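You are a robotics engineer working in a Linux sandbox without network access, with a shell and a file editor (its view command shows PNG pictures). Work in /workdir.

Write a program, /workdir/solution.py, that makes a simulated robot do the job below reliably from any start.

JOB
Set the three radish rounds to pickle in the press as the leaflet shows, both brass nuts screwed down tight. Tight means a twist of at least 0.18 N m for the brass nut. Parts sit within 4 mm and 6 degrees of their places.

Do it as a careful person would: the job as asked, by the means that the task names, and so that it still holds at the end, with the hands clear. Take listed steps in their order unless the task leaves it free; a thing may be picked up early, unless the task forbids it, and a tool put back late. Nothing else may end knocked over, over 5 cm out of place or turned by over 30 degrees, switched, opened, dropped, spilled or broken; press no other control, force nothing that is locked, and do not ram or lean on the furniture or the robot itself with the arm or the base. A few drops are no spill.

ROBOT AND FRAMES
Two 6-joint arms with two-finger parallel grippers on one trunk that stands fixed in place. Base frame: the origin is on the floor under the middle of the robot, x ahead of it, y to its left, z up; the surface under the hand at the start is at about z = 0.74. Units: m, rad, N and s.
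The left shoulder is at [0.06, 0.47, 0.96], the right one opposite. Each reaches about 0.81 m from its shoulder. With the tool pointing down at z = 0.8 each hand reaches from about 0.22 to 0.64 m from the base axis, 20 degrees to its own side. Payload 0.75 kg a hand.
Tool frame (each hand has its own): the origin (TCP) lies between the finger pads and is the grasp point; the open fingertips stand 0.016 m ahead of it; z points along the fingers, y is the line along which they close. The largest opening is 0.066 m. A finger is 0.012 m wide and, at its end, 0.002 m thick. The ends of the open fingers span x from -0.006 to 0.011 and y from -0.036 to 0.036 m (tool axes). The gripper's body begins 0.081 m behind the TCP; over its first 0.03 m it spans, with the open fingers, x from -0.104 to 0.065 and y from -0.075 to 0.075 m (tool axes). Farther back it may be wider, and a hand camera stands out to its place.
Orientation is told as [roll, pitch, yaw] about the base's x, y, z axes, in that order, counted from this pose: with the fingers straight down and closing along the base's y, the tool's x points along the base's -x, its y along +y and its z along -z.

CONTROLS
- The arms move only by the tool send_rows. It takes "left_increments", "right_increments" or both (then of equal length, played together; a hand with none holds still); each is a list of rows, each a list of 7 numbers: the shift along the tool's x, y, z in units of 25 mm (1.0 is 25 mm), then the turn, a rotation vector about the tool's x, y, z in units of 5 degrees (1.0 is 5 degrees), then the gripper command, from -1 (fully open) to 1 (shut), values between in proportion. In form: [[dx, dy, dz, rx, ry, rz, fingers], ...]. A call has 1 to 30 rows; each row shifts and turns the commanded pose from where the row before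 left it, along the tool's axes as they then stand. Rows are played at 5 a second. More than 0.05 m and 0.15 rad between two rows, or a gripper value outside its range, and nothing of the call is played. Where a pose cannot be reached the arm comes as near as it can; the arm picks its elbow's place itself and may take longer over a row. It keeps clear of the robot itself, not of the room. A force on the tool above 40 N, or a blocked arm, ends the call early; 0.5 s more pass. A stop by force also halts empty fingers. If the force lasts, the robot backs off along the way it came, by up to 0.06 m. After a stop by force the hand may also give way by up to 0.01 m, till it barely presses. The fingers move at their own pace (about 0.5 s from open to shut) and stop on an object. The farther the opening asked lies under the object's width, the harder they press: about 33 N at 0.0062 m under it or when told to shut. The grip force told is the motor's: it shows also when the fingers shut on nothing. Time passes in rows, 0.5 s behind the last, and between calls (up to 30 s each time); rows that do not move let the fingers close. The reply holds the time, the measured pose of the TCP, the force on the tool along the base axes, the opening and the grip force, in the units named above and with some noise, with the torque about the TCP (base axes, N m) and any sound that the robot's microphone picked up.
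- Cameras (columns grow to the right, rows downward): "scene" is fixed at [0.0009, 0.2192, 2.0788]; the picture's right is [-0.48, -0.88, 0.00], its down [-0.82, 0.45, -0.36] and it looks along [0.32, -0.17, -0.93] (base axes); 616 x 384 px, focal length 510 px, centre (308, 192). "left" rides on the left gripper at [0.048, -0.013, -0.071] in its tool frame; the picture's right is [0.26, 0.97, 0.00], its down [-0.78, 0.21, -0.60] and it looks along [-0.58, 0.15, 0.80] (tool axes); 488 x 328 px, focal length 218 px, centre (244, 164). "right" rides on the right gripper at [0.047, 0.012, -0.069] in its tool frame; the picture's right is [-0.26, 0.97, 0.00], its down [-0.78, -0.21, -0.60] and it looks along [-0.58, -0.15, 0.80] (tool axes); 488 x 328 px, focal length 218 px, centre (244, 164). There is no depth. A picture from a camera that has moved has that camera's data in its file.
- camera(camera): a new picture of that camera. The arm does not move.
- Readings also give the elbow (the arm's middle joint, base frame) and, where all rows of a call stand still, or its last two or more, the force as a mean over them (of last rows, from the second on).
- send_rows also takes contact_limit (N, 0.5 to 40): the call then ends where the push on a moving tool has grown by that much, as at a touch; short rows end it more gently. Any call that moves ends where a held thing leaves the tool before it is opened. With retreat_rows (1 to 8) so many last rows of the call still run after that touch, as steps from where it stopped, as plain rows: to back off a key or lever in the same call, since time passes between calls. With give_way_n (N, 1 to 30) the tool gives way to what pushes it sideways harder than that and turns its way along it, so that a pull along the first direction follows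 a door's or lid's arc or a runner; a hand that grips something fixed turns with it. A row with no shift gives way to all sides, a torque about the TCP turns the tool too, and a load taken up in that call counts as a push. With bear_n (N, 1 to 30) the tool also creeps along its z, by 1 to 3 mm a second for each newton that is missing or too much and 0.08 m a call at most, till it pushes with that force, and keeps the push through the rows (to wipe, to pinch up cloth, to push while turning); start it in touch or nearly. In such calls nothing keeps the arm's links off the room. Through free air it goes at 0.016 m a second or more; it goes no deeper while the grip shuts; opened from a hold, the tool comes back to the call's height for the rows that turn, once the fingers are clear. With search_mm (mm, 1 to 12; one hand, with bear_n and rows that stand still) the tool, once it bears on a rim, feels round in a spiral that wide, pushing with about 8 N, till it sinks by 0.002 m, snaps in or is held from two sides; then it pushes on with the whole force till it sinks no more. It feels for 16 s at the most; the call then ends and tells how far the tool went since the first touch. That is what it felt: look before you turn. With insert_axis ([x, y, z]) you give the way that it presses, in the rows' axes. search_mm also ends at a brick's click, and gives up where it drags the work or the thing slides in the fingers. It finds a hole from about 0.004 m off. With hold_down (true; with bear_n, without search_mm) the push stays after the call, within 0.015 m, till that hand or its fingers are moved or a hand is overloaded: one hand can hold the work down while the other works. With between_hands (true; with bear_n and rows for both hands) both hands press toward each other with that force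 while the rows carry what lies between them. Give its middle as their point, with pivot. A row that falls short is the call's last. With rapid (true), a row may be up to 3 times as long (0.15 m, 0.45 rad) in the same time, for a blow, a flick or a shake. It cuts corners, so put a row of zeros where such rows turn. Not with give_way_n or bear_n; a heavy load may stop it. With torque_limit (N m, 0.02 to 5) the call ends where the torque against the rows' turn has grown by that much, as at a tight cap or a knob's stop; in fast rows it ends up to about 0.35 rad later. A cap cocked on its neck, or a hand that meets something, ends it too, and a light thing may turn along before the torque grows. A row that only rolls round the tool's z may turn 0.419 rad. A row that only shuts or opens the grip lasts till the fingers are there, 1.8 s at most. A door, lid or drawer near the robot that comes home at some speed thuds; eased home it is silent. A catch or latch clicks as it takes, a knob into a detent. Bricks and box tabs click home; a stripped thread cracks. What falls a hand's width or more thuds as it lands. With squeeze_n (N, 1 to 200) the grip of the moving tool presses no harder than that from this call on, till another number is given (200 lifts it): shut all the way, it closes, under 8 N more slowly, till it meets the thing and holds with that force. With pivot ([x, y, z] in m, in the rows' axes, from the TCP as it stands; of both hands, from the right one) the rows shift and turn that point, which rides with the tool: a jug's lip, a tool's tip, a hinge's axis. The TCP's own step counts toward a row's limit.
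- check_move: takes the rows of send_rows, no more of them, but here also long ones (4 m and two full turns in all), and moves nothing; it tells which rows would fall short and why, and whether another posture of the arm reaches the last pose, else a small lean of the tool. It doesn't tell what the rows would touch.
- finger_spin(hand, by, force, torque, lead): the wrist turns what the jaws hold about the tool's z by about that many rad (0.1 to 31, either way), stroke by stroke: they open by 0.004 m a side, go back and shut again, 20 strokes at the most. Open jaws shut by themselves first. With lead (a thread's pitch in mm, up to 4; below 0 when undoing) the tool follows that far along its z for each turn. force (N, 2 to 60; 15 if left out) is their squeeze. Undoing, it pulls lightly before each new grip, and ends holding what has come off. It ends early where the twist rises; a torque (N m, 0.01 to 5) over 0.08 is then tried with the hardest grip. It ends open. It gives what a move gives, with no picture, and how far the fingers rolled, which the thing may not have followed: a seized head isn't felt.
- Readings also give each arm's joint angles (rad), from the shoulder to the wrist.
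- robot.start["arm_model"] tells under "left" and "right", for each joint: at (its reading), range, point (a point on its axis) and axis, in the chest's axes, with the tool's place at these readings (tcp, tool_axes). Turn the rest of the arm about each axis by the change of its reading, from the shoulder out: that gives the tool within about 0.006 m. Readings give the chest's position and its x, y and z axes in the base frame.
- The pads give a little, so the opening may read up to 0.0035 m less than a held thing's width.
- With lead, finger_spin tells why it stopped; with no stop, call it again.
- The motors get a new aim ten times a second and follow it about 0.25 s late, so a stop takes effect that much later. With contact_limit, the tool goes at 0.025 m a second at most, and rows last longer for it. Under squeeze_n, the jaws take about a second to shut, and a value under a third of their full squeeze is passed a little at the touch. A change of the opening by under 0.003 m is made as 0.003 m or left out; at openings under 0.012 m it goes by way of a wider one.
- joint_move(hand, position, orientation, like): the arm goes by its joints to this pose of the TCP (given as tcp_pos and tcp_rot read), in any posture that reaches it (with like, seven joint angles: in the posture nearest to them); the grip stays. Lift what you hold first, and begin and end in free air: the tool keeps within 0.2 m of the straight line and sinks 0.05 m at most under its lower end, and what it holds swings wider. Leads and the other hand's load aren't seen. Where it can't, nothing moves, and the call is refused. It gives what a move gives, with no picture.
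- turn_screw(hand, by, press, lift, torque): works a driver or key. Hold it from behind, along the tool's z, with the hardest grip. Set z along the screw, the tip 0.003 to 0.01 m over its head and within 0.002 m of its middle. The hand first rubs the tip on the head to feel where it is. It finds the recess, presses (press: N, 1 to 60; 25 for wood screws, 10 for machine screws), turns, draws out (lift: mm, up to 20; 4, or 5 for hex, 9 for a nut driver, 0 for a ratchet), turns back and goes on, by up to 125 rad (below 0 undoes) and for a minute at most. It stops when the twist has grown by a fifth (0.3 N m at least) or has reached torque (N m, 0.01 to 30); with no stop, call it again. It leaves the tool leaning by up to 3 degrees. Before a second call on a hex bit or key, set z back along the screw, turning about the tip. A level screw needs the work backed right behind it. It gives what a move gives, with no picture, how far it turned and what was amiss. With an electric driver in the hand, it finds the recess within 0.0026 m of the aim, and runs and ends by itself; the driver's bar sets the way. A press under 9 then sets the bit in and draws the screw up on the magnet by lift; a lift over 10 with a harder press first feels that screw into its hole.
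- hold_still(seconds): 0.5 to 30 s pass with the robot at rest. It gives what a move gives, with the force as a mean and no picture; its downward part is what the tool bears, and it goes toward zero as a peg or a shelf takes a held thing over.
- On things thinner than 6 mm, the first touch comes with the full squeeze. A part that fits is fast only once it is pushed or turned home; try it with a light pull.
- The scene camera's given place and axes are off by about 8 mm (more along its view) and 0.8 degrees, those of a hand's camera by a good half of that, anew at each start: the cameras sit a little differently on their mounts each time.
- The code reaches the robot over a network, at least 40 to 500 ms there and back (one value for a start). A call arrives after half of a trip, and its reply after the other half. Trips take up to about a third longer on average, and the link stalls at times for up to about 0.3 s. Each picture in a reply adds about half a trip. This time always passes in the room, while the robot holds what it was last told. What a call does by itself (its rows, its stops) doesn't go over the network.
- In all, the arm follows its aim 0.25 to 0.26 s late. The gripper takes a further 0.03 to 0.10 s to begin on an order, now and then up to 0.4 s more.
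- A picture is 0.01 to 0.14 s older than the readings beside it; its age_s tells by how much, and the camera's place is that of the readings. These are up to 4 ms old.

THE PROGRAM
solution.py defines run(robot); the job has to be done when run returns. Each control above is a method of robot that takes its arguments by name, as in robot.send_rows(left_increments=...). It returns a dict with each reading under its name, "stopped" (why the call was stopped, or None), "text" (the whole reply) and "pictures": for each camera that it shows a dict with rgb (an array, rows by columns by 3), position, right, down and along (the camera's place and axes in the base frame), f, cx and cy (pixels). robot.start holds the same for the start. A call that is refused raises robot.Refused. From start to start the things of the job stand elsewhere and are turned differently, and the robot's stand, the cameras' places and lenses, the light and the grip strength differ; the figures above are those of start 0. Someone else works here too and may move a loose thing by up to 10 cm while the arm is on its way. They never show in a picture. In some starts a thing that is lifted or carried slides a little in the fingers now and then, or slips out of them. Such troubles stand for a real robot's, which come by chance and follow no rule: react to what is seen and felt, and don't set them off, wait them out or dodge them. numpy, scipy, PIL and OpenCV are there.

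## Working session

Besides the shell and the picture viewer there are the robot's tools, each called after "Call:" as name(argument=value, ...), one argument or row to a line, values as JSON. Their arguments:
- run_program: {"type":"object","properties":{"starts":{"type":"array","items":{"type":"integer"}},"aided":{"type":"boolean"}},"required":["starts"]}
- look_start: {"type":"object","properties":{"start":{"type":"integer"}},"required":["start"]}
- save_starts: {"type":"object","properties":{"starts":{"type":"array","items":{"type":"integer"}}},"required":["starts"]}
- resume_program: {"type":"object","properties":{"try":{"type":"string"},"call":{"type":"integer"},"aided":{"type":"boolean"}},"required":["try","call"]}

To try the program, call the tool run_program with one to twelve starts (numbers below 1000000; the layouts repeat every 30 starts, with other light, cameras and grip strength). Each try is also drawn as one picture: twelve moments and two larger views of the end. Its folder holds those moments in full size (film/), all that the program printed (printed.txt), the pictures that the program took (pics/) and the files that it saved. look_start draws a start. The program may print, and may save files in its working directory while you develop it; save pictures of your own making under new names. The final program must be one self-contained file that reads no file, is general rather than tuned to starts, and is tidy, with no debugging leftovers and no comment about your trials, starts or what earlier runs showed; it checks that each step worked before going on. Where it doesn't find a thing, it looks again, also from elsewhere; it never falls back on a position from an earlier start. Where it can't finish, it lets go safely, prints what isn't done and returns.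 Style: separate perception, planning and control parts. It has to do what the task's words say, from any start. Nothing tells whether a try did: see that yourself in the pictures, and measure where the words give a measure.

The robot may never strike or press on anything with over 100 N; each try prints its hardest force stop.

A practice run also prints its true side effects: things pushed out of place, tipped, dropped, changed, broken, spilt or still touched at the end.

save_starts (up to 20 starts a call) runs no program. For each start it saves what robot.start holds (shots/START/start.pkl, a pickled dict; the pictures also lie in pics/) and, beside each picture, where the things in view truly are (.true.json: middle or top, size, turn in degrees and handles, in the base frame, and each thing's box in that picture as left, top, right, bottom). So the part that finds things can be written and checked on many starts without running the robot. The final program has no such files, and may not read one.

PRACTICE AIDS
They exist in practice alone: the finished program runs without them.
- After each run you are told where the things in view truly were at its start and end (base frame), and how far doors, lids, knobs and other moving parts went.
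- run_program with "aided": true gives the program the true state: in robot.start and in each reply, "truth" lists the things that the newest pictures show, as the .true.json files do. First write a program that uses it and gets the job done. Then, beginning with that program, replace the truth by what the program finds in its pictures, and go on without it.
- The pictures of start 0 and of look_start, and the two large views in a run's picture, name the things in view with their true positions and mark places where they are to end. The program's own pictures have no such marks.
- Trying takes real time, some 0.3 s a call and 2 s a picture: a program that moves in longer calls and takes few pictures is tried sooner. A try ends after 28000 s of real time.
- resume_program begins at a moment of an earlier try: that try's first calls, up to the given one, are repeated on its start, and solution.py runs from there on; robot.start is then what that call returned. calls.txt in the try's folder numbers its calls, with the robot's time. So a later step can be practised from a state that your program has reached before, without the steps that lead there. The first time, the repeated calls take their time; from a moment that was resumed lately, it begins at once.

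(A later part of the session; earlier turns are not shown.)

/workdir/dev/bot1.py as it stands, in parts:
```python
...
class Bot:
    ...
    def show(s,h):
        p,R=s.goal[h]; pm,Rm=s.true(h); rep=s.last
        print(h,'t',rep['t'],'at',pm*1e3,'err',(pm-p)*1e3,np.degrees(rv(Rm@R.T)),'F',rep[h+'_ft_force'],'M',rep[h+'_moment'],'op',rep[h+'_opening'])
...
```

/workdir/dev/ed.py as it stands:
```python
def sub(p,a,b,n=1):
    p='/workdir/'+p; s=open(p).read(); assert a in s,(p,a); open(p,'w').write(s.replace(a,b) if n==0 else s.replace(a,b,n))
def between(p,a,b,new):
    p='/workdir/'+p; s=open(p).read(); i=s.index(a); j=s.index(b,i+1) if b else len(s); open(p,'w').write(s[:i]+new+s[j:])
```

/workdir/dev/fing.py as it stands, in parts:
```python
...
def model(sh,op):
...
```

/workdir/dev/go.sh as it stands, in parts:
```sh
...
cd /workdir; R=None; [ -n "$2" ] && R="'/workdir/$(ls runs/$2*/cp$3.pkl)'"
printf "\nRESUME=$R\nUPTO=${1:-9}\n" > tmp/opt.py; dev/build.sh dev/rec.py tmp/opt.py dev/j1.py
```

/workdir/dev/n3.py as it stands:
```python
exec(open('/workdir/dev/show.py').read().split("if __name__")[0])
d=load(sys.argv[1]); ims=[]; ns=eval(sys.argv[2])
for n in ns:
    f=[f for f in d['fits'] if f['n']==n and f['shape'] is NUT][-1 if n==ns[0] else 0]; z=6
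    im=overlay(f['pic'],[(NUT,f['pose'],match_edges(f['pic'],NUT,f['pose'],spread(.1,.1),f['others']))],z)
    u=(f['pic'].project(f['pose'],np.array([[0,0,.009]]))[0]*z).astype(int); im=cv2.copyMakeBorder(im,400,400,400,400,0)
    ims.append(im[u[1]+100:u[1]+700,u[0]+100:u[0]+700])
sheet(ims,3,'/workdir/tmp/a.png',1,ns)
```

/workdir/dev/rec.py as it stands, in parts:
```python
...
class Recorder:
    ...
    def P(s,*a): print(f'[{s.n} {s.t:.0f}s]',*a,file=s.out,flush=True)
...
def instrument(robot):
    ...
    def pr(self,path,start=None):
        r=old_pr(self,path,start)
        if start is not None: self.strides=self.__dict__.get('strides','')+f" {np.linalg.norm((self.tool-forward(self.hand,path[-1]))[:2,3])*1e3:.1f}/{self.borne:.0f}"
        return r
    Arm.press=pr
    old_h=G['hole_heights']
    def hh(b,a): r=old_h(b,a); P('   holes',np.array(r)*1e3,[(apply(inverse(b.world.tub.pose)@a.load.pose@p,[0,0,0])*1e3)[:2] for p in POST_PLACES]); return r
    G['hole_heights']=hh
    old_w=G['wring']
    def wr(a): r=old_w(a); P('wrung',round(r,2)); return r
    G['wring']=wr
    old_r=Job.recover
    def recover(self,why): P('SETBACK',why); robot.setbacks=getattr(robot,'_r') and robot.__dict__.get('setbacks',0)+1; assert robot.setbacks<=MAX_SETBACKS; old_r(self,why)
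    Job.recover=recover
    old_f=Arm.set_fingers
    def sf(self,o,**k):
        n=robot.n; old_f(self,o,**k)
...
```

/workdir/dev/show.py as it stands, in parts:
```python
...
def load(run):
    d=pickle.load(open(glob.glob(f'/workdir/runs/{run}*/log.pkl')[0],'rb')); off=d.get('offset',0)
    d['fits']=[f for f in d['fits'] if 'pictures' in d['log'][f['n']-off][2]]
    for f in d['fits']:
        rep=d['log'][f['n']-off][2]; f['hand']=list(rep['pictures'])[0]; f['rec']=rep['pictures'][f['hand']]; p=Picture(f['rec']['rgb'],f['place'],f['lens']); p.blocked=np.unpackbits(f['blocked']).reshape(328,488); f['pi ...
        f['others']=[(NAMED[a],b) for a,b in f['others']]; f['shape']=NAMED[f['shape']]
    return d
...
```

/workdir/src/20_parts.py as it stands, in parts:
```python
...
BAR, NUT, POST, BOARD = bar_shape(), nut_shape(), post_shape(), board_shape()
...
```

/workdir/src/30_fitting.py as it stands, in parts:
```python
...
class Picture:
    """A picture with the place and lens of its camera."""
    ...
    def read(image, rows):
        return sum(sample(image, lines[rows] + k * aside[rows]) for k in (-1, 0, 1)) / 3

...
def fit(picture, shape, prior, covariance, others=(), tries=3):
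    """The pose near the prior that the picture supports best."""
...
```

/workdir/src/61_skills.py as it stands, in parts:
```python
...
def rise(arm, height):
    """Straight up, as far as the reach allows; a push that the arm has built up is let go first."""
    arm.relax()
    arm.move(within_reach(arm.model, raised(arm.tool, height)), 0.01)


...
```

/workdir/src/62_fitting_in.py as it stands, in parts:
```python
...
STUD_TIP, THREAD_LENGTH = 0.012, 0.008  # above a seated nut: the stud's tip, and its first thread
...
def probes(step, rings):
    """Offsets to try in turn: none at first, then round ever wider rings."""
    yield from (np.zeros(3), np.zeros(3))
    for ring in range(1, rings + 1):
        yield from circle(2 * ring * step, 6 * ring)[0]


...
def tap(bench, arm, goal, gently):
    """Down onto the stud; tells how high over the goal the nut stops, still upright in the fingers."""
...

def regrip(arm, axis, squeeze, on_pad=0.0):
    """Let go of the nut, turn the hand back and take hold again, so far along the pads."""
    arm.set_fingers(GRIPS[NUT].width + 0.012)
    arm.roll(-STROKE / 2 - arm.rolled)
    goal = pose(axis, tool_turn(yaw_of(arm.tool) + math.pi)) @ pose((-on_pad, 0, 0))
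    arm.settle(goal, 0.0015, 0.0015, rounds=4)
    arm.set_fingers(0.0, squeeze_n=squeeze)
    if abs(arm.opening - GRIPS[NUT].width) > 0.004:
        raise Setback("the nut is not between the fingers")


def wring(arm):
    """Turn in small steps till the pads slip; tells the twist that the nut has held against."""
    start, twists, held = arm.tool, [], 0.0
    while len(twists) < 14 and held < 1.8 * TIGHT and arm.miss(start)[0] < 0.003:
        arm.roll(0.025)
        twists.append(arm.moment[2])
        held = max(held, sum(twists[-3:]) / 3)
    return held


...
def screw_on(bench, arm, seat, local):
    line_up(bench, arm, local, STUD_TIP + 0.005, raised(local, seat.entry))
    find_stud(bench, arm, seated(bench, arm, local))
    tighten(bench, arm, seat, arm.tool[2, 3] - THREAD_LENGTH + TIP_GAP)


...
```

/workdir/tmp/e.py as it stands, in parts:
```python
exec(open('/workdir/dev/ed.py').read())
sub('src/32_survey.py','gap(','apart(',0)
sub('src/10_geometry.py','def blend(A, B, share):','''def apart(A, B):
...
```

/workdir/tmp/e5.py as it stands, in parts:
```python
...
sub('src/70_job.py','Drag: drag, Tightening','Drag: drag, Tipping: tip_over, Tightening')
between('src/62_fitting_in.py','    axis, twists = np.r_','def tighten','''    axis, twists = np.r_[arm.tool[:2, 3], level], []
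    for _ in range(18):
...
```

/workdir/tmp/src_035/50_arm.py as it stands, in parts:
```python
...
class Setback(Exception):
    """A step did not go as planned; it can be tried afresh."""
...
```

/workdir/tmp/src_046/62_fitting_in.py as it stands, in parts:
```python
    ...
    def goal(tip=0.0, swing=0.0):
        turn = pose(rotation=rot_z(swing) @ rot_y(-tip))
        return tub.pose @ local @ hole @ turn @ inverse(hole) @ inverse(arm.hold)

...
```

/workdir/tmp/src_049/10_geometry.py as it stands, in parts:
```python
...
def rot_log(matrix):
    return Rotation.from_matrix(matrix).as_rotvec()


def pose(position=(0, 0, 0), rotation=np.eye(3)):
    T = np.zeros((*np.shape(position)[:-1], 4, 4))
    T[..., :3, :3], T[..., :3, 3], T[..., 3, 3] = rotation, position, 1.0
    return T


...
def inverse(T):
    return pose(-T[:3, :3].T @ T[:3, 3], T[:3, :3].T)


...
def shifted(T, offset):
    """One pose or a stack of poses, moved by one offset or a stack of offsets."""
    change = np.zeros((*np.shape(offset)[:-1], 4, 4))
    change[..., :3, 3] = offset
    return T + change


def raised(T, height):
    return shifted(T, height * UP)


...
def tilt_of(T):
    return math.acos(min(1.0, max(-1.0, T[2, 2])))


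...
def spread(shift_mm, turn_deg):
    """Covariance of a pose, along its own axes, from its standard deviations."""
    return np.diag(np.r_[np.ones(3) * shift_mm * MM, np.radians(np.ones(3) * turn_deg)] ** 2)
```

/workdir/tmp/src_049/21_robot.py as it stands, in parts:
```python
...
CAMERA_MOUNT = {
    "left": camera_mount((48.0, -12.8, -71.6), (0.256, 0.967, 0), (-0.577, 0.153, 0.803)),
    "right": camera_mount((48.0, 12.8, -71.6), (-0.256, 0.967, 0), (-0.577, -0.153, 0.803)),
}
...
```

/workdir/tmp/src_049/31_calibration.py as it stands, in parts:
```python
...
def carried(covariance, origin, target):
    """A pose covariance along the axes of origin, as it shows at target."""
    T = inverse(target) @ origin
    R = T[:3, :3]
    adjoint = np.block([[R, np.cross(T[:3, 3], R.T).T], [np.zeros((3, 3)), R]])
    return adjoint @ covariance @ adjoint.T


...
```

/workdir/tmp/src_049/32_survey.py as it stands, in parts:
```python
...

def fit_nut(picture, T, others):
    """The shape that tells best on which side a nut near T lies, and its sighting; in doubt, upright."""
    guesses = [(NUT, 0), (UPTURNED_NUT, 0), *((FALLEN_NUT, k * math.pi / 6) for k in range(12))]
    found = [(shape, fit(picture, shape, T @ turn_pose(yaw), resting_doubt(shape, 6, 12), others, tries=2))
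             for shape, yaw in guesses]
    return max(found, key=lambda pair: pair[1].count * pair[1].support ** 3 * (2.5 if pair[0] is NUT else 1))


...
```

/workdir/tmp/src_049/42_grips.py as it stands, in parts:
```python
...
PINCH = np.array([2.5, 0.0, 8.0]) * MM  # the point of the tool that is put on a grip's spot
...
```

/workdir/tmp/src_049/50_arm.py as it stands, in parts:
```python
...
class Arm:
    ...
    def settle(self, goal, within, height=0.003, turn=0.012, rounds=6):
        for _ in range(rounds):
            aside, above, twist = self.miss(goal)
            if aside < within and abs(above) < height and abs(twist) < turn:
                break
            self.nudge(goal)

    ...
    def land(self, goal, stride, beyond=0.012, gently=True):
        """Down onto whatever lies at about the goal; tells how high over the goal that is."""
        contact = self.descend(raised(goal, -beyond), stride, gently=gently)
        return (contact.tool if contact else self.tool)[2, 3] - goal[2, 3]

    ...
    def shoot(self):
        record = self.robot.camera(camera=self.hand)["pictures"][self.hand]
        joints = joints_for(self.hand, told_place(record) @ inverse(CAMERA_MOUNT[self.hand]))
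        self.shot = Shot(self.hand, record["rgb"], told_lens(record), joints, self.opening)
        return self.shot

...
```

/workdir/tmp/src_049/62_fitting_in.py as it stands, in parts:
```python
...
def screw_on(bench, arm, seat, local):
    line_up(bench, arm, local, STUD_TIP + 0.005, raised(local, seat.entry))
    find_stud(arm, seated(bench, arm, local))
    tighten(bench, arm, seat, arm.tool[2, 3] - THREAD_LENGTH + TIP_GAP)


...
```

```bash
cd /workdir; grep -v "roll \|fingers" runs/050_start22/dev.txt | cut -c1-170 | head -60
```

```text
[507 0s] CARRY nut left lean 0 merit 4.6 [360.5  -5.7] -> nut 2 screwed tight
[511 864s]    fit nut 0.83/52 [ 1.2 -0.2 -1.8] [ 0.   0.  -4.9] err [ 1.6  2.1 -3.1] yaw 0.0 tilt 0.0/0
[511 864s]    fit uptur 0.56/54 [ 0.8 -0.3 -0.2] [ 0.   0.  -3.8] err [ 2.   2.  -0.2] yaw 0.0 tilt 0.0/0
[511 864s]    fit nut 0.76/47 [ 1.3 -0.3 -2.7] [ 0.   0.  -0.7] err [ 1.5  2.2 -4. ] yaw 0.0 tilt 0.0/0
[512 867s]    settle l 0 [ 1.9 -1.4 -1. ]  
[513 867s]    fit nut 0.74/46 [ 0.6 -0.1 -0.8] [-0.  0. -0.] err [ 1.1  2.5 -4.8] yaw 0.0 tilt 0.1/0
[514 868s]    settle l 0 [ 0.9  0.  -8.4]  
[517 872s]    descend l 3 [ 1.8 -1.5 -4.3]   0.4/1 0.6/1 1.8/1
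[521 876s]    fit nut 0.79/42 [ 0.5  0.6 -0.6] [ 0. -0. -0.] err [ 0.6  3.4 -5.4] yaw 0.0 tilt 0.4/0
[521 876s]    fit nut 0.79/42 [ 0.6  0.7 -0.7] [-0.  -0.1 -0. ] err [ 0.5  3.4 -5.6] yaw 0.0 tilt 0.4/0
[525 892s]    fit nut 0.71/38 [-0.2  0.   0.3] [-0. -0.  0.] err [-1.3  4.  -3.7] yaw 0.0 tilt 0.5/0
[525 892s]    fit nut 0.73/39 [-0.3  0.   0.5] [-0. -0.  0.] err [-1.3  3.9 -3.5] yaw 0.0 tilt 0.5/0
[525 892s]    fit nut 0.58/32 [ 6.4  1.1 -7.7] [ 0.1 -0.  -0. ] err [ -4.   10.2 -11.6] yaw 0.0 tilt 0.6/0
[525 892s]    fit tub 1.00/50 [-3.1 -1.8 -0.4] [ 0.1 -0.6 -0.9] err [ 1.8  3.2 -0.7] yaw 1.3 tilt 0.6/0
[527 895s]    fit nut 0.71/36 [-0.3 -0.1  0.4] [0. 0. 0.] err [-1.2  5.  -4.2] yaw 0.0 tilt 0.6/1
[527 895s]    fit nut 0.60/32 [-0.   0.1  0. ] [ 0. -0.  0.] err [-1.5  5.2 -4.5] yaw 0.0 tilt 0.6/1
[527 895s]    fit nut 0.57/32 [ 6.3  1.  -7.7] [-0. -0.  0.] err [ -3.8  11.3 -12.3] yaw 0.0 tilt 0.6/1
[527 895s]    fit tub 1.00/51 [ 0.1  0.2 -0.8] [ 0. -0.  0.] err [ 1.6  3.3 -1.5] yaw 1.3 tilt 0.6/0
[529 897s]    settle l 2 [0.6 1.2 0.4]  
[530 897s]    fit nut 0.74/38 [ 0.  -0.   0.2] [ 0. -0.  0.] err [-0.6  4.5 -4. ] yaw 0.0 tilt 0.5/0
[530 897s]    fit nut 0.68/36 [-0.1 -0.   0.3] [ 0. -0.  0.] err [-0.6  4.4 -3.9] yaw 0.0 tilt 0.5/0
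[530 897s]    fit nut 0.48/26 [ 4.2  0.8 -5.2] [ 0. -0. -0.] err [-2.5  8.4 -9.3] yaw 0.0 tilt 0.5/0
[530 897s]    fit tub 1.00/47 [ 0.2 -0.2 -0.2] [ 0.  -0.1  0. ] err [ 1.8  3.4 -1.7] yaw 1.3 tilt 0.7/0
[530 897s]    settle l 0 [0.8 1.4 0.4]  
[532 900s]    settle l 2 [ 0.7 -1.9  6. ]  
[536 905s]    descend l 4 [ 1.1 18.5 -2.2] [ 0.1  0.  -0.1]  0.8/3 0.4/4 0.5/7
[537 905s]    fit nut 0.72/37 [-0.4 -0.   0.7] [ 0. -0.  0.] err [-0.   4.  -4.1] yaw 0.0 tilt 0.2/3
[537 905s]    fit nut 0.58/31 [ 5.7  1.2 -6.7] [ 0. -0. -0.] err [ -2.6   9.6 -11.5] yaw 0.0 tilt 0.2/3
[537 905s]    fit nut 0.61/33 [ 6.2  1.3 -7.3] [ 0. -0. -0.] err [ -2.8  10.  -12.1] yaw 0.0 tilt 0.2/3
[543 911s]    settle l 4 [ 1.   1.7 -0.9]  
[548 917s]    descend l 5 [ 0.4 13.6 -0.5] [ 0.1  0.1 -0. ]  0.9/-1 0.4/1 0.2/4 0.6/8
[549 917s]    fit nut 0.46/24 [0.1 0.2 0.2] [ 0. -0. -0.] err [-0.8  4.4 -4.5] yaw 0.0 tilt 1.0/16
[549 917s]    fit nut 0.55/29 [ 0.5  0.5 -0.3] [ 0. -0. -0.] err [-1.2  4.8 -5. ] yaw 0.0 tilt 1.0/16
[549 917s]    fit nut 0.55/29 [ 1.8  0.7 -2.5] [ 0.  -0.1 -0. ] err [-1.8  6.  -7.2] yaw 0.0 tilt 1.0/16
[555 931s]    settle l 3 [0.4 0.5 1.5]  
[560 946s]    settle l 1 [0.8 1.  6.9]  
[564 957s]    settle l 0 [0.6 0.3 0. ]  
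[568 971s]    settle l 0 [0.8 0.2 0. ]  
[572 984s]    settle l 0 [ 0.8  0.6 -0. ]  
[576 997s]    settle l 0 [0.5 0.3 0. ]  
[580 1012s]    settle l 0 [ 0.9  1.3 -0. ]  
[584 1026s]    settle l 0 [0.4 1.3 0. ]  
[588 1038s]    settle l 0 [0.2 1.  0. ]  
[595 1046s]    settle l 3 [ 0.5 -0.8 -0.3]  
[610 1059s] wrung 0.19
[613 1062s]    settle l 1 [1.3 0.3 0.9]  
[628 1075s] wrung 0.24
[631 1078s]    settle l 1 [1.5 1.  3.7]  
[646 1090s] wrung 0.22
[649 1095s]   SEAT est [0. 0. 0.] true [(array([-108. ,   -0.8,  107.2]), 0), (array([108. ,   0.8, 107.2]), 0)]
[656 1107s] END [('gri', [(array([-1. , -1. , 22.5]), 0)]), ('rad', [(array([-56. ,   0. ,  27.5]), 0)]), ('pla', [(array([-2. , -1.1, 49. ]), 0)]), ('bar', [(array([ 0.,
```

```bash
cd /workdir; python dev/n3.py 050_start22 "[530,537,549]"; grep "roll \|fingers\|wrung" runs/050_start22/dev.txt | cut -c1-250 | sed -e 's/(array(\[ *-3., -108.,  106.\]), [-0-9.]*, 0), //' | head -70
```

```text
[514 868s]    fingers 44 -> 44.0 0.1
[518 873s]    fingers 0 -> 28.3 20.3
[551 925s]    fingers 40 -> 40.3 0.0
[556 932s]    fingers 0 -> 28.0 20.2
[558 942s]    fingers 40 -> 39.5 0.1
[561 947s]    fingers 0 -> 27.7 20.1
[563 954s]    fingers 40 -> 39.5 0.0
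[565 958s]    fingers 0 -> 27.7 19.9
[567 968s]    fingers 40 -> 39.5 0.0
[569 972s]    fingers 0 -> 27.7 20.4
[571 981s]    fingers 40 -> 39.5 0.1
[573 985s]    fingers 0 -> 27.7 19.8
[575 994s]    fingers 40 -> 39.5 0.0
[577 998s]    fingers 0 -> 27.7 19.5
[579 1008s]    fingers 40 -> 39.5 0.1
[581 1012s]    fingers 0 -> 27.7 19.8
[583 1023s]    fingers 40 -> 39.5 0.1
[585 1027s]    fingers 0 -> 27.7 20.1
[587 1035s]    fingers 40 -> 39.5 0.0
[589 1040s]    fingers 0 -> 27.7 19.6
[590 1041s]    roll 4.71 moved [-0.1  0.5 -0.1] q6 -1.95 lag -0.004 F [-1.2, 0.6, 0.5] M -0.21 open 27.7 | stopped in row 3 (left hand): the torque grew by the amount asked; the commanded pose is n [] | true [(array([  -3., -108.,  106.]), 179.0, 0),
[591 1042s]    fingers 40 -> 39.5 0.0
[596 1047s]    fingers 0 -> 28.3 20.1
[597 1048s]    roll 0.03 moved [ 0.  -0.1 -0.2] q6 -2.34 lag 0.018 F [0.6, -0.6, 3.2] M 0.18 open 28.3 |  [] | true [(array([  3., 108., 106.]), 113.0, 0), -92.0, ([0.83, 0.846], 0)]
[598 1049s]    roll 0.03 moved [-0.2  0.4  0.1] q6 -2.31 lag 0.015 F [-2.1, 1.5, 0.6] M 0.22 open 28.3 |  [] | true [(array([  3., 108., 106.]), 113.0, 0), -92.0, ([0.83, 0.846], 0)]
[599 1050s]    roll 0.03 moved [ 0.3 -0.3 -0. ] q6 -2.29 lag 0.015 F [0.9, -2.8, 1.0] M 0.17 open 28.3 |  [] | true [(array([  3., 108., 106.]), 113.0, 0), -92.0, ([0.83, 0.846], 0)]
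[600 1051s]    roll 0.03 moved [-0.1  0.3  0.1] q6 -2.26 lag 0.013 F [-2.4, 2.3, 1.4] M 0.18 open 28.3 |  [] | true [(array([  3., 108., 106.]), 113.0, 0), -92.0, ([0.83, 0.846], 0)]
[601 1052s]    roll 0.03 moved [-0.  0. -0.] q6 -2.24 lag 0.011 F [-1.3, 1.4, 0.1] M 0.14 open 28.3 |  [] | true [(array([  3., 108., 106.]), 113.0, 0), -92.0, ([0.83, 0.846], 0)]
[602 1053s]    roll 0.03 moved [ 0.2 -0.2 -0. ] q6 -2.22 lag 0.016 F [1.7, -1.3, 1.1] M 0.15 open 28.3 |  [] | true [(array([  3., 108., 106.]), 113.0, 0), -92.0, ([0.83, 0.846], 0)]
[603 1053s]    roll 0.03 moved [-0.   0.5  0.1] q6 -2.19 lag 0.014 F [-1.8, 2.9, -0.5] M 0.14 open 28.3 |  [] | true [(array([  3., 108., 106.]), 112.0, 0), -92.0, ([0.83, 0.846], 0)]
[604 1054s]    roll 0.03 moved [ 0.1 -0.1  0.1] q6 -2.16 lag 0.013 F [-1.6, 2.7, 0.5] M 0.16 open 28.3 |  [] | true [(array([  3., 108., 106.]), 112.0, 0), -92.0, ([0.83, 0.846], 0)]
[605 1055s]    roll 0.03 moved [ 0.3  0.1 -0. ] q6 -2.14 lag 0.013 F [1.2, 0.6, 1.0] M 0.1 open 28.3 |  [] | true [(array([  3., 108., 106.]), 112.0, 0), -92.0, ([0.83, 0.846], 0)]
[606 1056s]    roll 0.03 moved [-0.1 -0.  -0. ] q6 -2.12 lag 0.019 F [-0.2, 0.0, -0.3] M 0.09 open 28.3 |  [] | true [(array([  3., 108., 106.]), 112.0, 0), -92.0, ([0.83, 0.846], 0)]
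[607 1057s]    roll 0.03 moved [ 0.1  0.2 -0. ] q6 -2.09 lag 0.014 F [1.1, -0.3, 0.4] M 0.06 open 28.3 |  [] | true [(array([  3., 108., 106.]), 112.0, 0), -92.0, ([0.83, 0.846], 0)]
[608 1058s]    roll 0.03 moved [0.1 0.1 0. ] q6 -2.06 lag 0.014 F [0.3, 0.5, 1.6] M 0.06 open 28.0 |  [] | true [(array([  3., 108., 106.]), 112.0, 0), -92.0, ([0.83, 0.846], 0)]
[609 1058s]    roll 0.03 moved [0.2 0.5 0.2] q6 -2.04 lag 0.011 F [-2.0, 2.3, 0.7] M 0.09 open 28.0 |  [] | true [(array([  3., 108., 106.]), 112.0, 0), -92.0, ([0.83, 0.846], 0)]
[610 1059s]    roll 0.03 moved [ 0.2 -0.3 -0. ] q6 -2.01 lag 0.008 F [-1.3, 1.5, 0.3] M 0.02 open 27.7 |  [] | true [(array([  3., 108., 106.]), 112.0, 0), -92.0, ([0.83, 0.846], 0)]
[610 1059s] wrung 0.19
[611 1060s]    fingers 40 -> 39.8 0.1
[614 1063s]    fingers 0 -> 28.0 20.0
[615 1064s]    roll 0.03 moved [-0.1  0.1  0. ] q6 -2.35 lag 0.022 F [-1.8, 2.5, 0.7] M 0.22 open 28.0 |  [] | true [(array([  -3., -107.,  106.]), 179.0, 0), (array([  4., 108., 106.]), 112.0, 0), -92.0, ([0.83, 0.846], 0)]
[616 1065s]    roll 0.03 moved [ 0.1  0.2 -0. ] q6 -2.32 lag 0.022 F [1.0, -0.8, 0.2] M 0.26 open 28.3 |  [] | true [(array([  -3., -107.,  106.]), 179.0, 0), (array([  4., 108., 106.]), 112.0, 0), -92.0, ([0.83, 0.846], 0)]
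[617 1066s]    roll 0.03 moved [0.1 0.2 0. ] q6 -2.3 lag 0.023 F [0.1, 0.6, 0.8] M 0.23 open 28.3 |  [] | true [(array([  -3., -107.,  106.]), 179.0, 0), (array([  4., 108., 106.]), 112.0, 0), -92.0, ([0.83, 0.846], 0)]
[618 1067s]    roll 0.03 moved [-0.2  0.3  0.1] q6 -2.27 lag 0.025 F [-3.1, 2.4, -0.4] M 0.21 open 28.3 |  [] | true [(array([  4., 107., 106.]), 112.0, 0), -92.0, ([0.83, 0.846], 0)]
[619 1068s]    roll 0.03 moved [0.1 0.1 0. ] q6 -2.24 lag 0.019 F [-2.3, 1.6, 0.0] M 0.17 open 28.3 |  [] | true [(array([  4., 107., 106.]), 111.0, 0), -92.0, ([0.83, 0.846], 0)]
[620 1068s]    roll 0.03 moved [ 0.3 -0.3 -0. ] q6 -2.22 lag 0.022 F [1.9, -2.8, 2.0] M 0.18 open 28.3 |  [] | true [(array([  4., 107., 106.]), 111.0, 0), -92.0, ([0.83, 0.846], 0)]
[621 1069s]    roll 0.03 moved [-0.1  0.3  0. ] q6 -2.19 lag 0.02 F [-2.3, 3.2, -0.3] M 0.19 open 28.3 |  [] | true [(array([  4., 107., 106.]), 111.0, 0), -92.0, ([0.83, 0.846], 0)]
[622 1070s]    roll 0.03 moved [0.1 0.3 0.1] q6 -2.17 lag 0.021 F [-2.4, 3.3, 0.6] M 0.2 open 28.3 |  [] | true [(array([  4., 107., 106.]), 111.0, 0), -92.0, ([0.83, 0.846], 0)]
[623 1071s]    roll 0.03 moved [ 0.3 -0.3 -0.1] q6 -2.14 lag 0.012 F [2.1, -1.6, 1.6] M 0.11 open 28.3 |  [] | true [(array([  4., 107., 106.]), 111.0, 0), -92.0, ([0.83, 0.846], 0)]
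[624 1072s]    roll 0.03 moved [-0.2  0.4  0.1] q6 -2.11 lag 0.015 F [-0.9, 1.7, -0.5] M 0.12 open 28.3 |  [] | true [(array([  4., 107., 106.]), 111.0, 0), -92.0, ([0.83, 0.846], 0)]
[625 1072s]    roll 0.03 moved [ 0.2  0.1 -0.1] q6 -2.09 lag 0.014 F [-1.7, 2.1, 0.8] M 0.13 open 28.3 |  [] | true [(array([  4., 107., 106.]), 111.0, 0), -92.0, ([0.83, 0.846], 0)]
[626 1073s]    roll 0.03 moved [ 0.1 -0.   0. ] q6 -2.06 lag 0.007 F [-1.3, 3.1, 0.4] M 0.07 open 28.3 |  [] | true [(array([  4., 107., 106.]), 111.0, 0), -92.0, ([0.83, 0.846], 0)]
[627 1074s]    roll 0.03 moved [ 0.2 -0.1 -0. ] q6 -2.04 lag 0.015 F [-1.1, -0.2, -0.4] M 0.11 open 28.0 |  [] | true [(array([  4., 107., 106.]), 111.0, 0), -92.0, ([0.83, 0.846], 0)]
[628 1075s]    roll 0.03 moved [0.1 0.2 0.1] q6 -2.01 lag 0.014 F [0.8, 0.5, -0.3] M 0.06 open 28.0 |  [] | true [(array([  4., 107., 106.]), 111.0, 0), -92.0, ([0.83, 0.846], 0)]
[628 1075s] wrung 0.24
[629 1076s]    fingers 40 -> 40.0 0.0
[632 1079s]    fingers 0 -> 28.0 20.0
[633 1080s]    roll 0.03 moved [ 0.1 -0.1 -0. ] q6 -2.33 lag 0.019 F [-0.8, -1.2, 3.2] M 0.22 open 28.0 |  [] | true [(array([  3., 108., 106.]), 111.0, 0), -92.0, ([0.83, 0.846], 0)]
[634 1080s]    roll 0.03 moved [ 0.1 -0.3  0.1] q6 -2.31 lag 0.021 F [0.6, -1.4, 3.1] M 0.24 open 28.0 |  [] | true [(array([  3., 108., 106.]), 111.0, 0), -92.0, ([0.83, 0.846], 0)]
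[635 1081s]    roll 0.03 moved [-0.   0.1  0. ] q6 -2.28 lag 0.021 F [-0.2, 1.4, 1.9] M 0.2 open 28.3 |  [] | true [(array([  3., 108., 106.]), 111.0, 0), -92.0, ([0.83, 0.846], 0)]
[636 1082s]    roll 0.03 moved [-0.1  0.3  0. ] q6 -2.26 lag 0.02 F [-2.7, 3.2, 0.6] M 0.21 open 28.3 |  [] | true [(array([  3., 108., 106.]), 111.0, 0), -92.0, ([0.83, 0.846], 0)]
[637 1083s]    roll 0.03 moved [ 0.3 -0.4 -0. ] q6 -2.23 lag 0.02 F [1.5, -2.1, 2.7] M 0.21 open 28.3 |  [] | true [(array([  3., 108., 106.]), 110.0, 0), -92.0, ([0.83, 0.846], 0)]
[638 1084s]    roll 0.03 moved [-0.2  0.3  0.1] q6 -2.21 lag 0.022 F [-2.6, 2.1, 0.5] M 0.21 open 28.3 |  [] | true [(array([  3., 108., 106.]), 110.0, 0), -92.0, ([0.83, 0.846], 0)]
[639 1085s]    roll 0.03 moved [ 0.1  0.  -0. ] q6 -2.18 lag 0.022 F [-3.3, 2.6, 0.6] M 0.2 open 28.3 |  [] | true [(array([  3., 108., 106.]), 110.0, 0), -92.0, ([0.83, 0.846], 0)]
[640 1086s]    roll 0.03 moved [ 0.2 -0.2  0. ] q6 -2.16 lag 0.018 F [-0.4, 0.3, -0.2] M 0.17 open 28.3 |  [] | true [(array([  3., 108., 106.]), 110.0, 0), -92.0, ([0.83, 0.846], 0)]
[641 1086s]    roll 0.03 moved [0.2 0.1 0.1] q6 -2.13 lag 0.02 F [-0.2, 0.1, -0.3] M 0.18 open 28.3 |  [] | true [(array([  3., 108., 106.]), 110.0, 0), -92.0, ([0.83, 0.846], 0)]
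[642 1087s]    roll 0.03 moved [ 0.1  0.2 -0. ] q6 -2.11 lag 0.019 F [0.4, 0.7, -1.2] M 0.16 open 28.3 |  [] | true [(array([  3., 108., 106.]), 110.0, 0), -92.0, ([0.83, 0.846], 0)]
[643 1088s]    roll 0.03 moved [ 0.1  0.1 -0. ] q6 -2.08 lag 0.02 F [0.7, 0.3, -1.0] M 0.15 open 28.3 |  [] | true [(array([  3., 108., 106.]), 110.0, 0), -92.0, ([0.83, 0.846], 0)]
[644 1089s]    roll 0.03 moved [0.2 0.1 0. ] q6 -2.05 lag 0.014 F [0.9, -0.4, 0.2] M 0.1 open 28.3 |  [] | true [(array([  3., 108., 106.]), 110.0, 0), -92.0, ([0.83, 0.846], 0)]
[645 1090s]    roll 0.03 moved [ 0.2  0.2 -0.1] q6 -2.03 lag 0.014 F [-0.5, 0.6, 0.5] M 0.11 open 28.3 |  [] | true [(array([  3., 108., 106.]), 110.0, 0), -92.0, ([0.83, 0.846], 0)]
```

View /workdir/tmp/a.png

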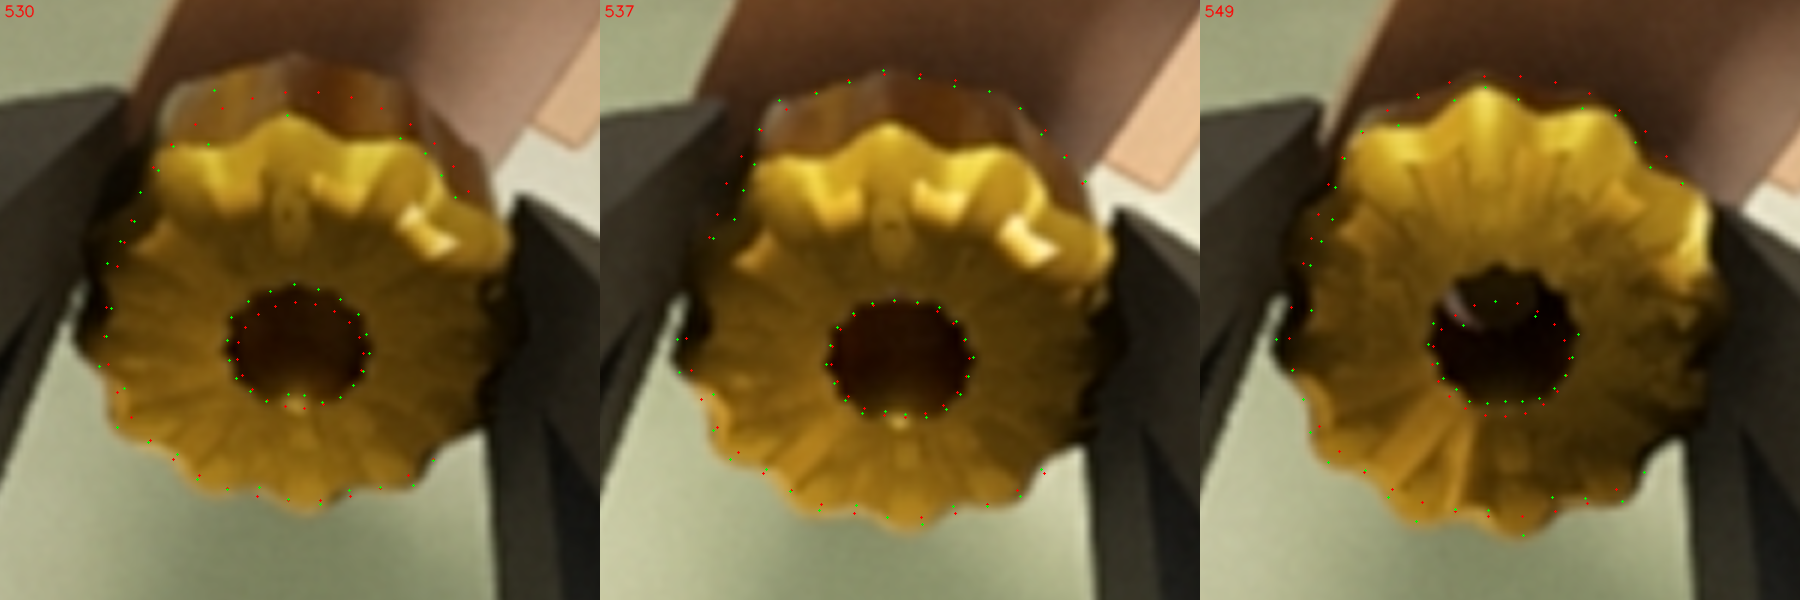

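```bash
cd /workdir; cat > dev/n5.py <<'E'
exec(open('/workdir/dev/show.py').read().split("if __name__")[0])
def tilt(pic,tool,hold,sd=15):
    T=tool@hold; doubt=carried(spread(np.array([1,.5,1]),np.array([.1,sd,.1])),tool@pose(PINCH),T)
    s=fit(pic,NUT,T,doubt); return round(math.degrees(rot_log(s.pose[:3,:3]@T[:3,:3].T)@tool[:3,1]),0),round(s.support,2)
d=load('050_start22')
for n in (525,527,530,537,549):
    f=[f for f in d['fits'] if f['n']==n and f['shape'] is NUT][0]; tool=f['place']@inverse(CAMERA_MOUNT['left']); print(n,[tilt(f['pic'],tool,inverse(tool)@f['prior'],sd) for sd in (8,15,25)])
data=pickle.load(open('/workdir/tmp/n4.pkl','rb')); R=[]
for e in data:
    f=[f for f in e['nuts'] if f['n']==e['nuts'][-1]['n']][0]; p=Picture(f['rgb'],f['place'],f['lens']); p.blocked=np.unpackbits(f['blocked']).reshape(328,488)
    tool=f['place']@inverse(CAMERA_MOUNT[e['hand']]); R.append(tilt(p,tool,inverse(tool)@f['prior'])[0])
print(np.array(R))
E
python dev/n5.py; grep -n "def carried" -A10 src/10_geometry.py
```

```text
525 [(-0.0, np.float64(0.69)), (-0.0, np.float64(0.69)), (-0.0, np.float64(0.68))]
527 [(-0.0, np.float64(0.75)), (-0.0, np.float64(0.71)), (-0.0, np.float64(0.68))]
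530 [(-1.0, np.float64(0.73)), (-0.0, np.float64(0.71)), (-0.0, np.float64(0.71))]
537 [(-2.0, np.float64(0.74)), (-2.0, np.float64(0.75)), (-2.0, np.float64(0.72))]
549 [(-15.0, np.float64(0.62)), (-15.0, np.float64(0.63)), (-16.0, np.float64(0.66))]
[ 1.  2. -1.  1.  0.  0. -0. -2.  0. -1.  8.  0.  1. -2.  1. -1. -0. -1.  0.  0. -0.  0. -1. -2. -0. -1.  1. -2. -0. -1. -1.  1. -0. -1. -1. -0.  1. -0.  2.  1. -0.  1.  1. -1.  0. -0. -0.  0.]
```

```bash
cd /workdir; python - <<'E'
exec(open('/workdir/dev/ed.py').read())
p='src/32_survey.py'
sub(p,'''def fit_nut(picture''','''def tilt_in_hand(picture, shape, pinch, T):
    """How far a held thing has turned from the pose T about the pinch; a right angle if it is unseen."""
    doubt = spread(np.array([1.0, 0.5, 1.0]), np.array([0.1, 15.0, 0.1]))
    sighting = fit(picture, shape, T, carried(doubt, pinch, T))
    return tilt_of(inverse(T) @ sighting.pose) if sighting.support > 0.35 else math.pi / 2


def fit_nut(picture''')
p='src/62_fitting_in.py'
between(p,'def tap','def regrip','''def tap(arm, goal, gently):
    """Down onto the stud; tells how high over the goal the nut stops, still upright in the fingers."""
    arm.settle(raised(goal, STUD_TIP + 0.004), 0.001, 0.002)
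    height = arm.land(goal, 0.003 if gently else 0.004, 0.008, gently)
    picture = arm.model.picture(arm.shoot())
    if height < 0.001 or tilt_in_hand(picture, NUT, arm.tool @ pose(PINCH), arm.tool @ arm.hold) > 0.35:
        raise Setback("the nut has tipped in the fingers")
    return height


def find_stud(arm, goal):
    """Feel the stud's tip beside the goal, then tap on and round the goal till the nut sinks lower."""
    aside = 0.005 * goal[:3, 1]
    tip = tap(arm, shifted(goal, aside), gently=True)
    for offset in (np.zeros(3), -aside, *probes(0.003, 2)):
        rise(arm, 0.008)
        height = tap(arm, shifted(goal, offset), gently=False)
        if height < tip - 0.009:
            break
        if height < tip - 0.0035:
            return
        tip = max(tip, height)
    raise Setback("the nut does not go on its stud")


''')
sub(p,'find_stud(bench, arm, seated','find_stud(arm, seated')
sub(p,'''    """Turn in small steps till the pads slip; tells the twist that the nut has held against."""''','''    """Turn in small steps till the pads have slipped over a lobe; tells the twist that the nut has held."""''')
sub(p,'len(twists) < 14','len(twists) < 26')
p='dev/rec.py'
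sub(p,"    old_w=G['wring']","    old_t=G['tilt_in_hand']\n    def tt(*a): r=old_t(*a); P('   TILT',round(math.degrees(r))); return r\n    G['tilt_in_hand']=tt\n    old_w=G['wring']")
E
grep -n "def tilt_of" -A3 src/10_geometry.py; grep -n "def shoot" -A6 src/50_arm.py; dev/go.sh 9; cat dev/sum.py
```

```text
94:def tilt_of(T):
95-    return math.acos(min(1.0, max(-1.0, T[2, 2])))
96-
97-
197:    def shoot(self):
198-        record = self.robot.camera(camera=self.hand)["pictures"][self.hand]
199-        joints = joints_for(self.hand, told_place(record) @ inverse(CAMERA_MOUNT[self.hand]))
200-        self.shot = Shot(self.hand, record["rgb"], told_lens(record), joints, self.opening)
201-        return self.shot
202-
203-    def blank_picture(self):
2659 solution.py
import sys,glob,re
# sum.py RUN... : one block per try with the moves, setbacks and seat errors
for run in sys.argv[1:]:
  for f in sorted(glob.glob(f'/workdir/runs/{run}*/dev.txt')):
    L=open(f).read().split('\n'); out=[]
    for l in L:
        m=re.match(r'\[(\d+) (\d+)s\] (.*)',l)
        if not m:
            if l.strip() and l[0]!=' ' and 'During' not in l and 'Traceback' not in l: out.append('\n  !'+l[:100])
            continue
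        n,t,b=m.groups(); w=b.split()
        if w[0]=='CARRY': out.append(f'{n}:{w[1][:3]}{"" if "->" in b and "[" not in b.split("->")[1] else ">"}')
        elif w[0] in('SLIDE',): out.append(f'{n}:slide-{w[1][:3]}')
        elif w[0] in('TIP','TIGHTEN'): out.append(f'{n}:{w[0]}')
        elif w[0]=='CENTRE': out.append(f'{n}:CENTRE')
        elif w[0]=='DRAG': out.append(f'{n}:drag')
        elif w[0]=='SETBACK': out.append(f'\n  **{n} {b[8:120]}**')
        elif w[0]=='surveyed': out.append(b)
        elif w[0]=='END': out.append(f'\n  END {t}s '+re.sub(r'\s+',' ',re.sub(r"array|[\[\](),']",' ',b[4:])))
        elif w[0]=='wrung': out.append(f'M{w[1]}')
        elif w[0]=='Traceback': out.append('\n  !'+b)
    print(f.split('/')[-2],*out)
```

Call:
run_program(
  starts=[22,24,25,26],
  aided=true,
)

```text
start 22: the program ran to its end; ended at 1367 s after 837 calls; force stops 0; side effects: none; picture: runs/051_start22/film.png
truly, at the start (base frame, m): radish round middle [0.338, 0.057, 0.757], turned -158.0 degrees; radish round middle [0.311, -0.044, 0.755], turned 93.0 degrees; radish round middle [0.321, -0.238, 0.751], turned 122.0 degrees; press tub middle [0.497, -0.03, 0.799], turned -90.0 degrees; drain grid middle [0.597, 0.205, 0.751], turned -63.0 degrees; pressing plate middle [0.624, -0.003, 0.76], turned -95.0 degrees; cross bar middle [0.497, -0.257, 0.748], turned -12.0 degrees; brass nut middle [0.478, -0.346, 0.749], turned 23.0 degrees; brass nut middle [0.659, -0.21, 0.749], turned 134.0 degrees; small cutting board middle [0.338, 0.019, 0.743], turned -73.0 degrees; noodle chute middle [0.497, 0.348, 0.764], turned -180.0 degrees; noodle chute middle [0.497, 0.418, 0.764], turned -180.0 degrees; thumb nut middle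 [0.437, -0.53, 0.75], turned -90.0 degrees
truly, at the end (base frame, m): press tub middle [0.468, -0.014, 0.799], turned -91.0 degrees; drain grid middle [0.468, -0.015, 0.774], turned -91.0 degrees; pressing plate middle [0.469, -0.011, 0.809], turned -91.0 degrees; cross bar middle [0.469, -0.013, 0.838], turned 88.0 degrees; brass nut middle [0.466, -0.122, 0.855], turned -176.0 degrees; brass nut middle [0.471, 0.094, 0.855], turned 69.0 degrees; short post middle [0.412, 0.562, 0.771], turned -90.0 degrees; medium post middle [0.457, 0.562, 0.791], turned -90.0 degrees; thumb nut middle [0.437, -0.61, 0.75], turned -90.0 degrees; medium post middle [0.502, 0.562, 0.791], turned -90.0 degrees; thumb nut middle [0.437, -0.53, 0.75], turned -90.0 degrees; tall post middle [0.547, 0.562, 0.811], turned -90.0 degrees; post rack middle [0.502, 0.562, 0.751], turned -90.0 degrees; noodle chute middle [0.497, 0.488, 0.764], turned -180.0 degrees; tall post middle [0.592, 0.562, 0.811], turned -90.0 degrees; noodle chute middle [0.497, 0.418, 0.764], turned -180.0 degrees
Starting the step afresh: the grid is not where it was.
Starting the step afresh: the right arm stopped short (stopped in row 4 (right hand): the held thing left the tool; the commanded pose is now the measured one).
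Starting the step afresh: the right arm stopped short (stopped in row 7 (right hand): the held thing left the tool; the commanded pose is now the measured one).
Starting the step afresh: the right arm stopped short (stopped in row 6 (right hand): the held thing left the tool; the commanded pose is now the measured one).
Starting the step afresh: the nut does not lie as was thought.

start 24: the program ran to its end; ended at 1193 s after 560 calls; force stops 0; side effects: none; picture: runs/051_start24/film.png
truly, at the start (base frame, m): radish round middle [0.32, 0.074, 0.757], turned 150.0 degrees; radish round middle [0.382, -0.18, 0.751], turned 3.0 degrees; radish round middle [0.31, -0.112, 0.757], turned -35.0 degrees; press tub middle [0.496, -0.059, 0.799], turned -98.0 degrees; drain grid middle [0.489, 0.183, 0.751], turned -8.0 degrees; pressing plate middle [0.645, -0.096, 0.76], turned -100.0 degrees; cross bar middle [0.468, -0.285, 0.748], turned 1.0 degrees; brass nut middle [0.549, -0.346, 0.749], turned -101.0 degrees; brass nut middle [0.378, -0.344, 0.749], turned -59.0 degrees; small cutting board middle [0.331, -0.017, 0.743], turned -103.0 degrees; noodle chute middle [0.497, 0.348, 0.764], turned 180.0 degrees; thumb nut middle [0.437, -0.53, 0.75], turned -90.0 degrees; fan guard middle [0.607, -0.545, 0.774], turned -90.0 degrees; noodle chute middle [0.497, 0.418, 0.764], turned 180.0 degrees; thumb nut middle [0.437, -0.61, 0.75], turned -90.0 degrees
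truly, at the end (base frame, m): press tub middle [0.471, -0.023, 0.799], turned -89.0 degrees; pressing plate middle [0.473, -0.024, 0.809], turned -89.0 degrees; cross bar middle [0.471, -0.023, 0.838], turned 91.0 degrees; brass nut middle [0.469, 0.085, 0.855], turned 49.0 degrees; brass nut middle [0.474, -0.131, 0.855], turned 121.0 degrees; short post middle [0.367, 0.562, 0.771], turned -90.0 degrees; short post middle [0.412, 0.562, 0.771], turned -90.0 degrees; medium post middle [0.457, 0.562, 0.791], turned -90.0 degrees; thumb nut middle [0.437, -0.61, 0.75], turned -90.0 degrees; medium post middle [0.502, 0.562, 0.791], turned -90.0 degrees; thumb nut middle [0.437, -0.53, 0.75], turned -90.0 degrees; tall post middle [0.547, 0.562, 0.811], turned -90.0 degrees; post rack middle [0.502, 0.562, 0.751], turned -90.0 degrees; noodle chute middle [0.497, 0.488, 0.764], turned 180.0 degrees; tall post middle [0.592, 0.562, 0.811], turned -90.0 degrees; noodle chute middle [0.497, 0.418, 0.764], turned 180.0 degrees

start 25: the program ran to its end; ended at 1305 s after 731 calls; force stops 0; side effects: none; picture: runs/051_start25/film.png
truly, at the start (base frame, m): radish round middle [0.388, 0.174, 0.751], turned 176.0 degrees; radish round middle [0.381, 0.295, 0.751], turned -2.0 degrees; radish round middle [0.374, -0.043, 0.755], turned -13.0 degrees; press tub middle [0.514, 0.07, 0.799], turned -86.0 degrees; drain grid middle [0.544, 0.323, 0.751], turned -88.0 degrees; pressing plate middle [0.647, 0.186, 0.76], turned -86.0 degrees; cross bar middle [0.615, -0.123, 0.748], turned 7.0 degrees; brass nut middle [0.402, -0.142, 0.749], turned 78.0 degrees; brass nut middle [0.456, -0.167, 0.749], turned -102.0 degrees; small cutting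 board middle [0.324, 0.059, 0.743], turned -76.0 degrees; thumb nut middle [0.437, -0.43, 0.75], turned -90.0 degrees
truly, at the end (base frame, m): press tub middle [0.474, 0.01, 0.799], turned -94.0 degrees; drain grid middle [0.476, 0.008, 0.774], turned -94.0 degrees; pressing plate middle [0.474, 0.01, 0.809], turned -94.0 degrees; cross bar middle [0.475, 0.01, 0.838], turned 86.0 degrees; brass nut middle [0.481, 0.117, 0.855], turned 40.0 degrees; brass nut middle [0.467, -0.098, 0.855], turned 178.0 degrees; short post middle [0.367, 0.662, 0.771], turned -90.0 degrees; short post middle [0.412, 0.662, 0.771], turned -90.0 degrees; medium post middle [0.457, 0.662, 0.791], turned -90.0 degrees; medium post middle [0.502, 0.662, 0.791], turned -90.0 degrees; noodle chute middle [0.497, 0.588, 0.764], turned 180.0 degrees; tall post middle [0.547, 0.662, 0.811], turned -90.0 degrees; noodle chute middle [0.497, 0.518, 0.764], turned 180.0 degrees; post rack middle [0.502, 0.662, 0.751], turned -90.0 degrees; thumb nut middle [0.437, -0.43, 0.75], turned -90.0 degrees; noodle chute middle [0.497, 0.448, 0.764], turned 180.0 degrees
Starting the step afresh: the tub is not where it was.
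Starting the step afresh: the radish round is not where it was.

start 26: the program ran to its end; ended at 1269 s after 609 calls; force stops 0; side effects: none; picture: runs/051_start26/film.png
truly, at the start (base frame, m): radish round middle [0.633, 0.177, 0.751], turned -108.0 degrees; radish round middle [0.333, -0.122, 0.757], turned -58.0 degrees; radish round middle [0.514, -0.307, 0.751], turned -56.0 degrees; press tub middle [0.496, -0.039, 0.799], turned -87.0 degrees; drain grid middle [0.458, 0.214, 0.751], turned -137.0 degrees; pressing plate middle [0.615, -0.049, 0.76], turned -91.0 degrees; cross bar middle [0.481, -0.21, 0.748], turned 3.0 degrees; brass nut middle [0.406, -0.322, 0.749], turned 170.0 degrees; brass nut middle [0.42, -0.268, 0.749], turned -74.0 degrees; small cutting board middle [0.348, -0.044, 0.743], turned -81.0 degrees; thumb nut middle [0.437, -0.53, 0.75], turned -90.0 degrees; noodle chute middle [0.497, 0.348, 0.764], turned 180.0 degrees; fan guard middle [0.607, -0.545, 0.774], turned -90.0 degrees; noodle chute middle [0.497, 0.418, 0.764], turned 180.0 degrees; thumb nut middle [0.437, -0.61, 0.75], turned -90.0 degrees
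truly, at the end (base frame, m): press tub middle [0.469, -0.011, 0.799], turned -88.0 degrees; drain grid middle [0.471, -0.012, 0.774], turned -88.0 degrees; pressing plate middle [0.47, -0.011, 0.809], turned -88.0 degrees; cross bar middle [0.47, -0.01, 0.838], turned 92.0 degrees; brass nut middle [0.473, -0.119, 0.855], turned 62.0 degrees; brass nut middle [0.466, 0.097, 0.855], turned 164.0 degrees; short post middle [0.412, 0.562, 0.771], turned -90.0 degrees; medium post middle [0.457, 0.562, 0.791], turned -90.0 degrees; thumb nut middle [0.437, -0.61, 0.75], turned -90.0 degrees; medium post middle [0.502, 0.562, 0.791], turned -90.0 degrees; thumb nut middle [0.437, -0.53, 0.75], turned -90.0 degrees; tall post middle [0.547, 0.562, 0.811], turned -90.0 degrees; post rack middle [0.502, 0.562, 0.751], turned -90.0 degrees; noodle chute middle [0.497, 0.488, 0.764], turned 180.0 degrees; tall post middle [0.592, 0.562, 0.811], turned -90.0 degrees; noodle chute middle [0.497, 0.418, 0.764], turned 180.0 degrees
Starting the step afresh: the radish round is not where it was.
```

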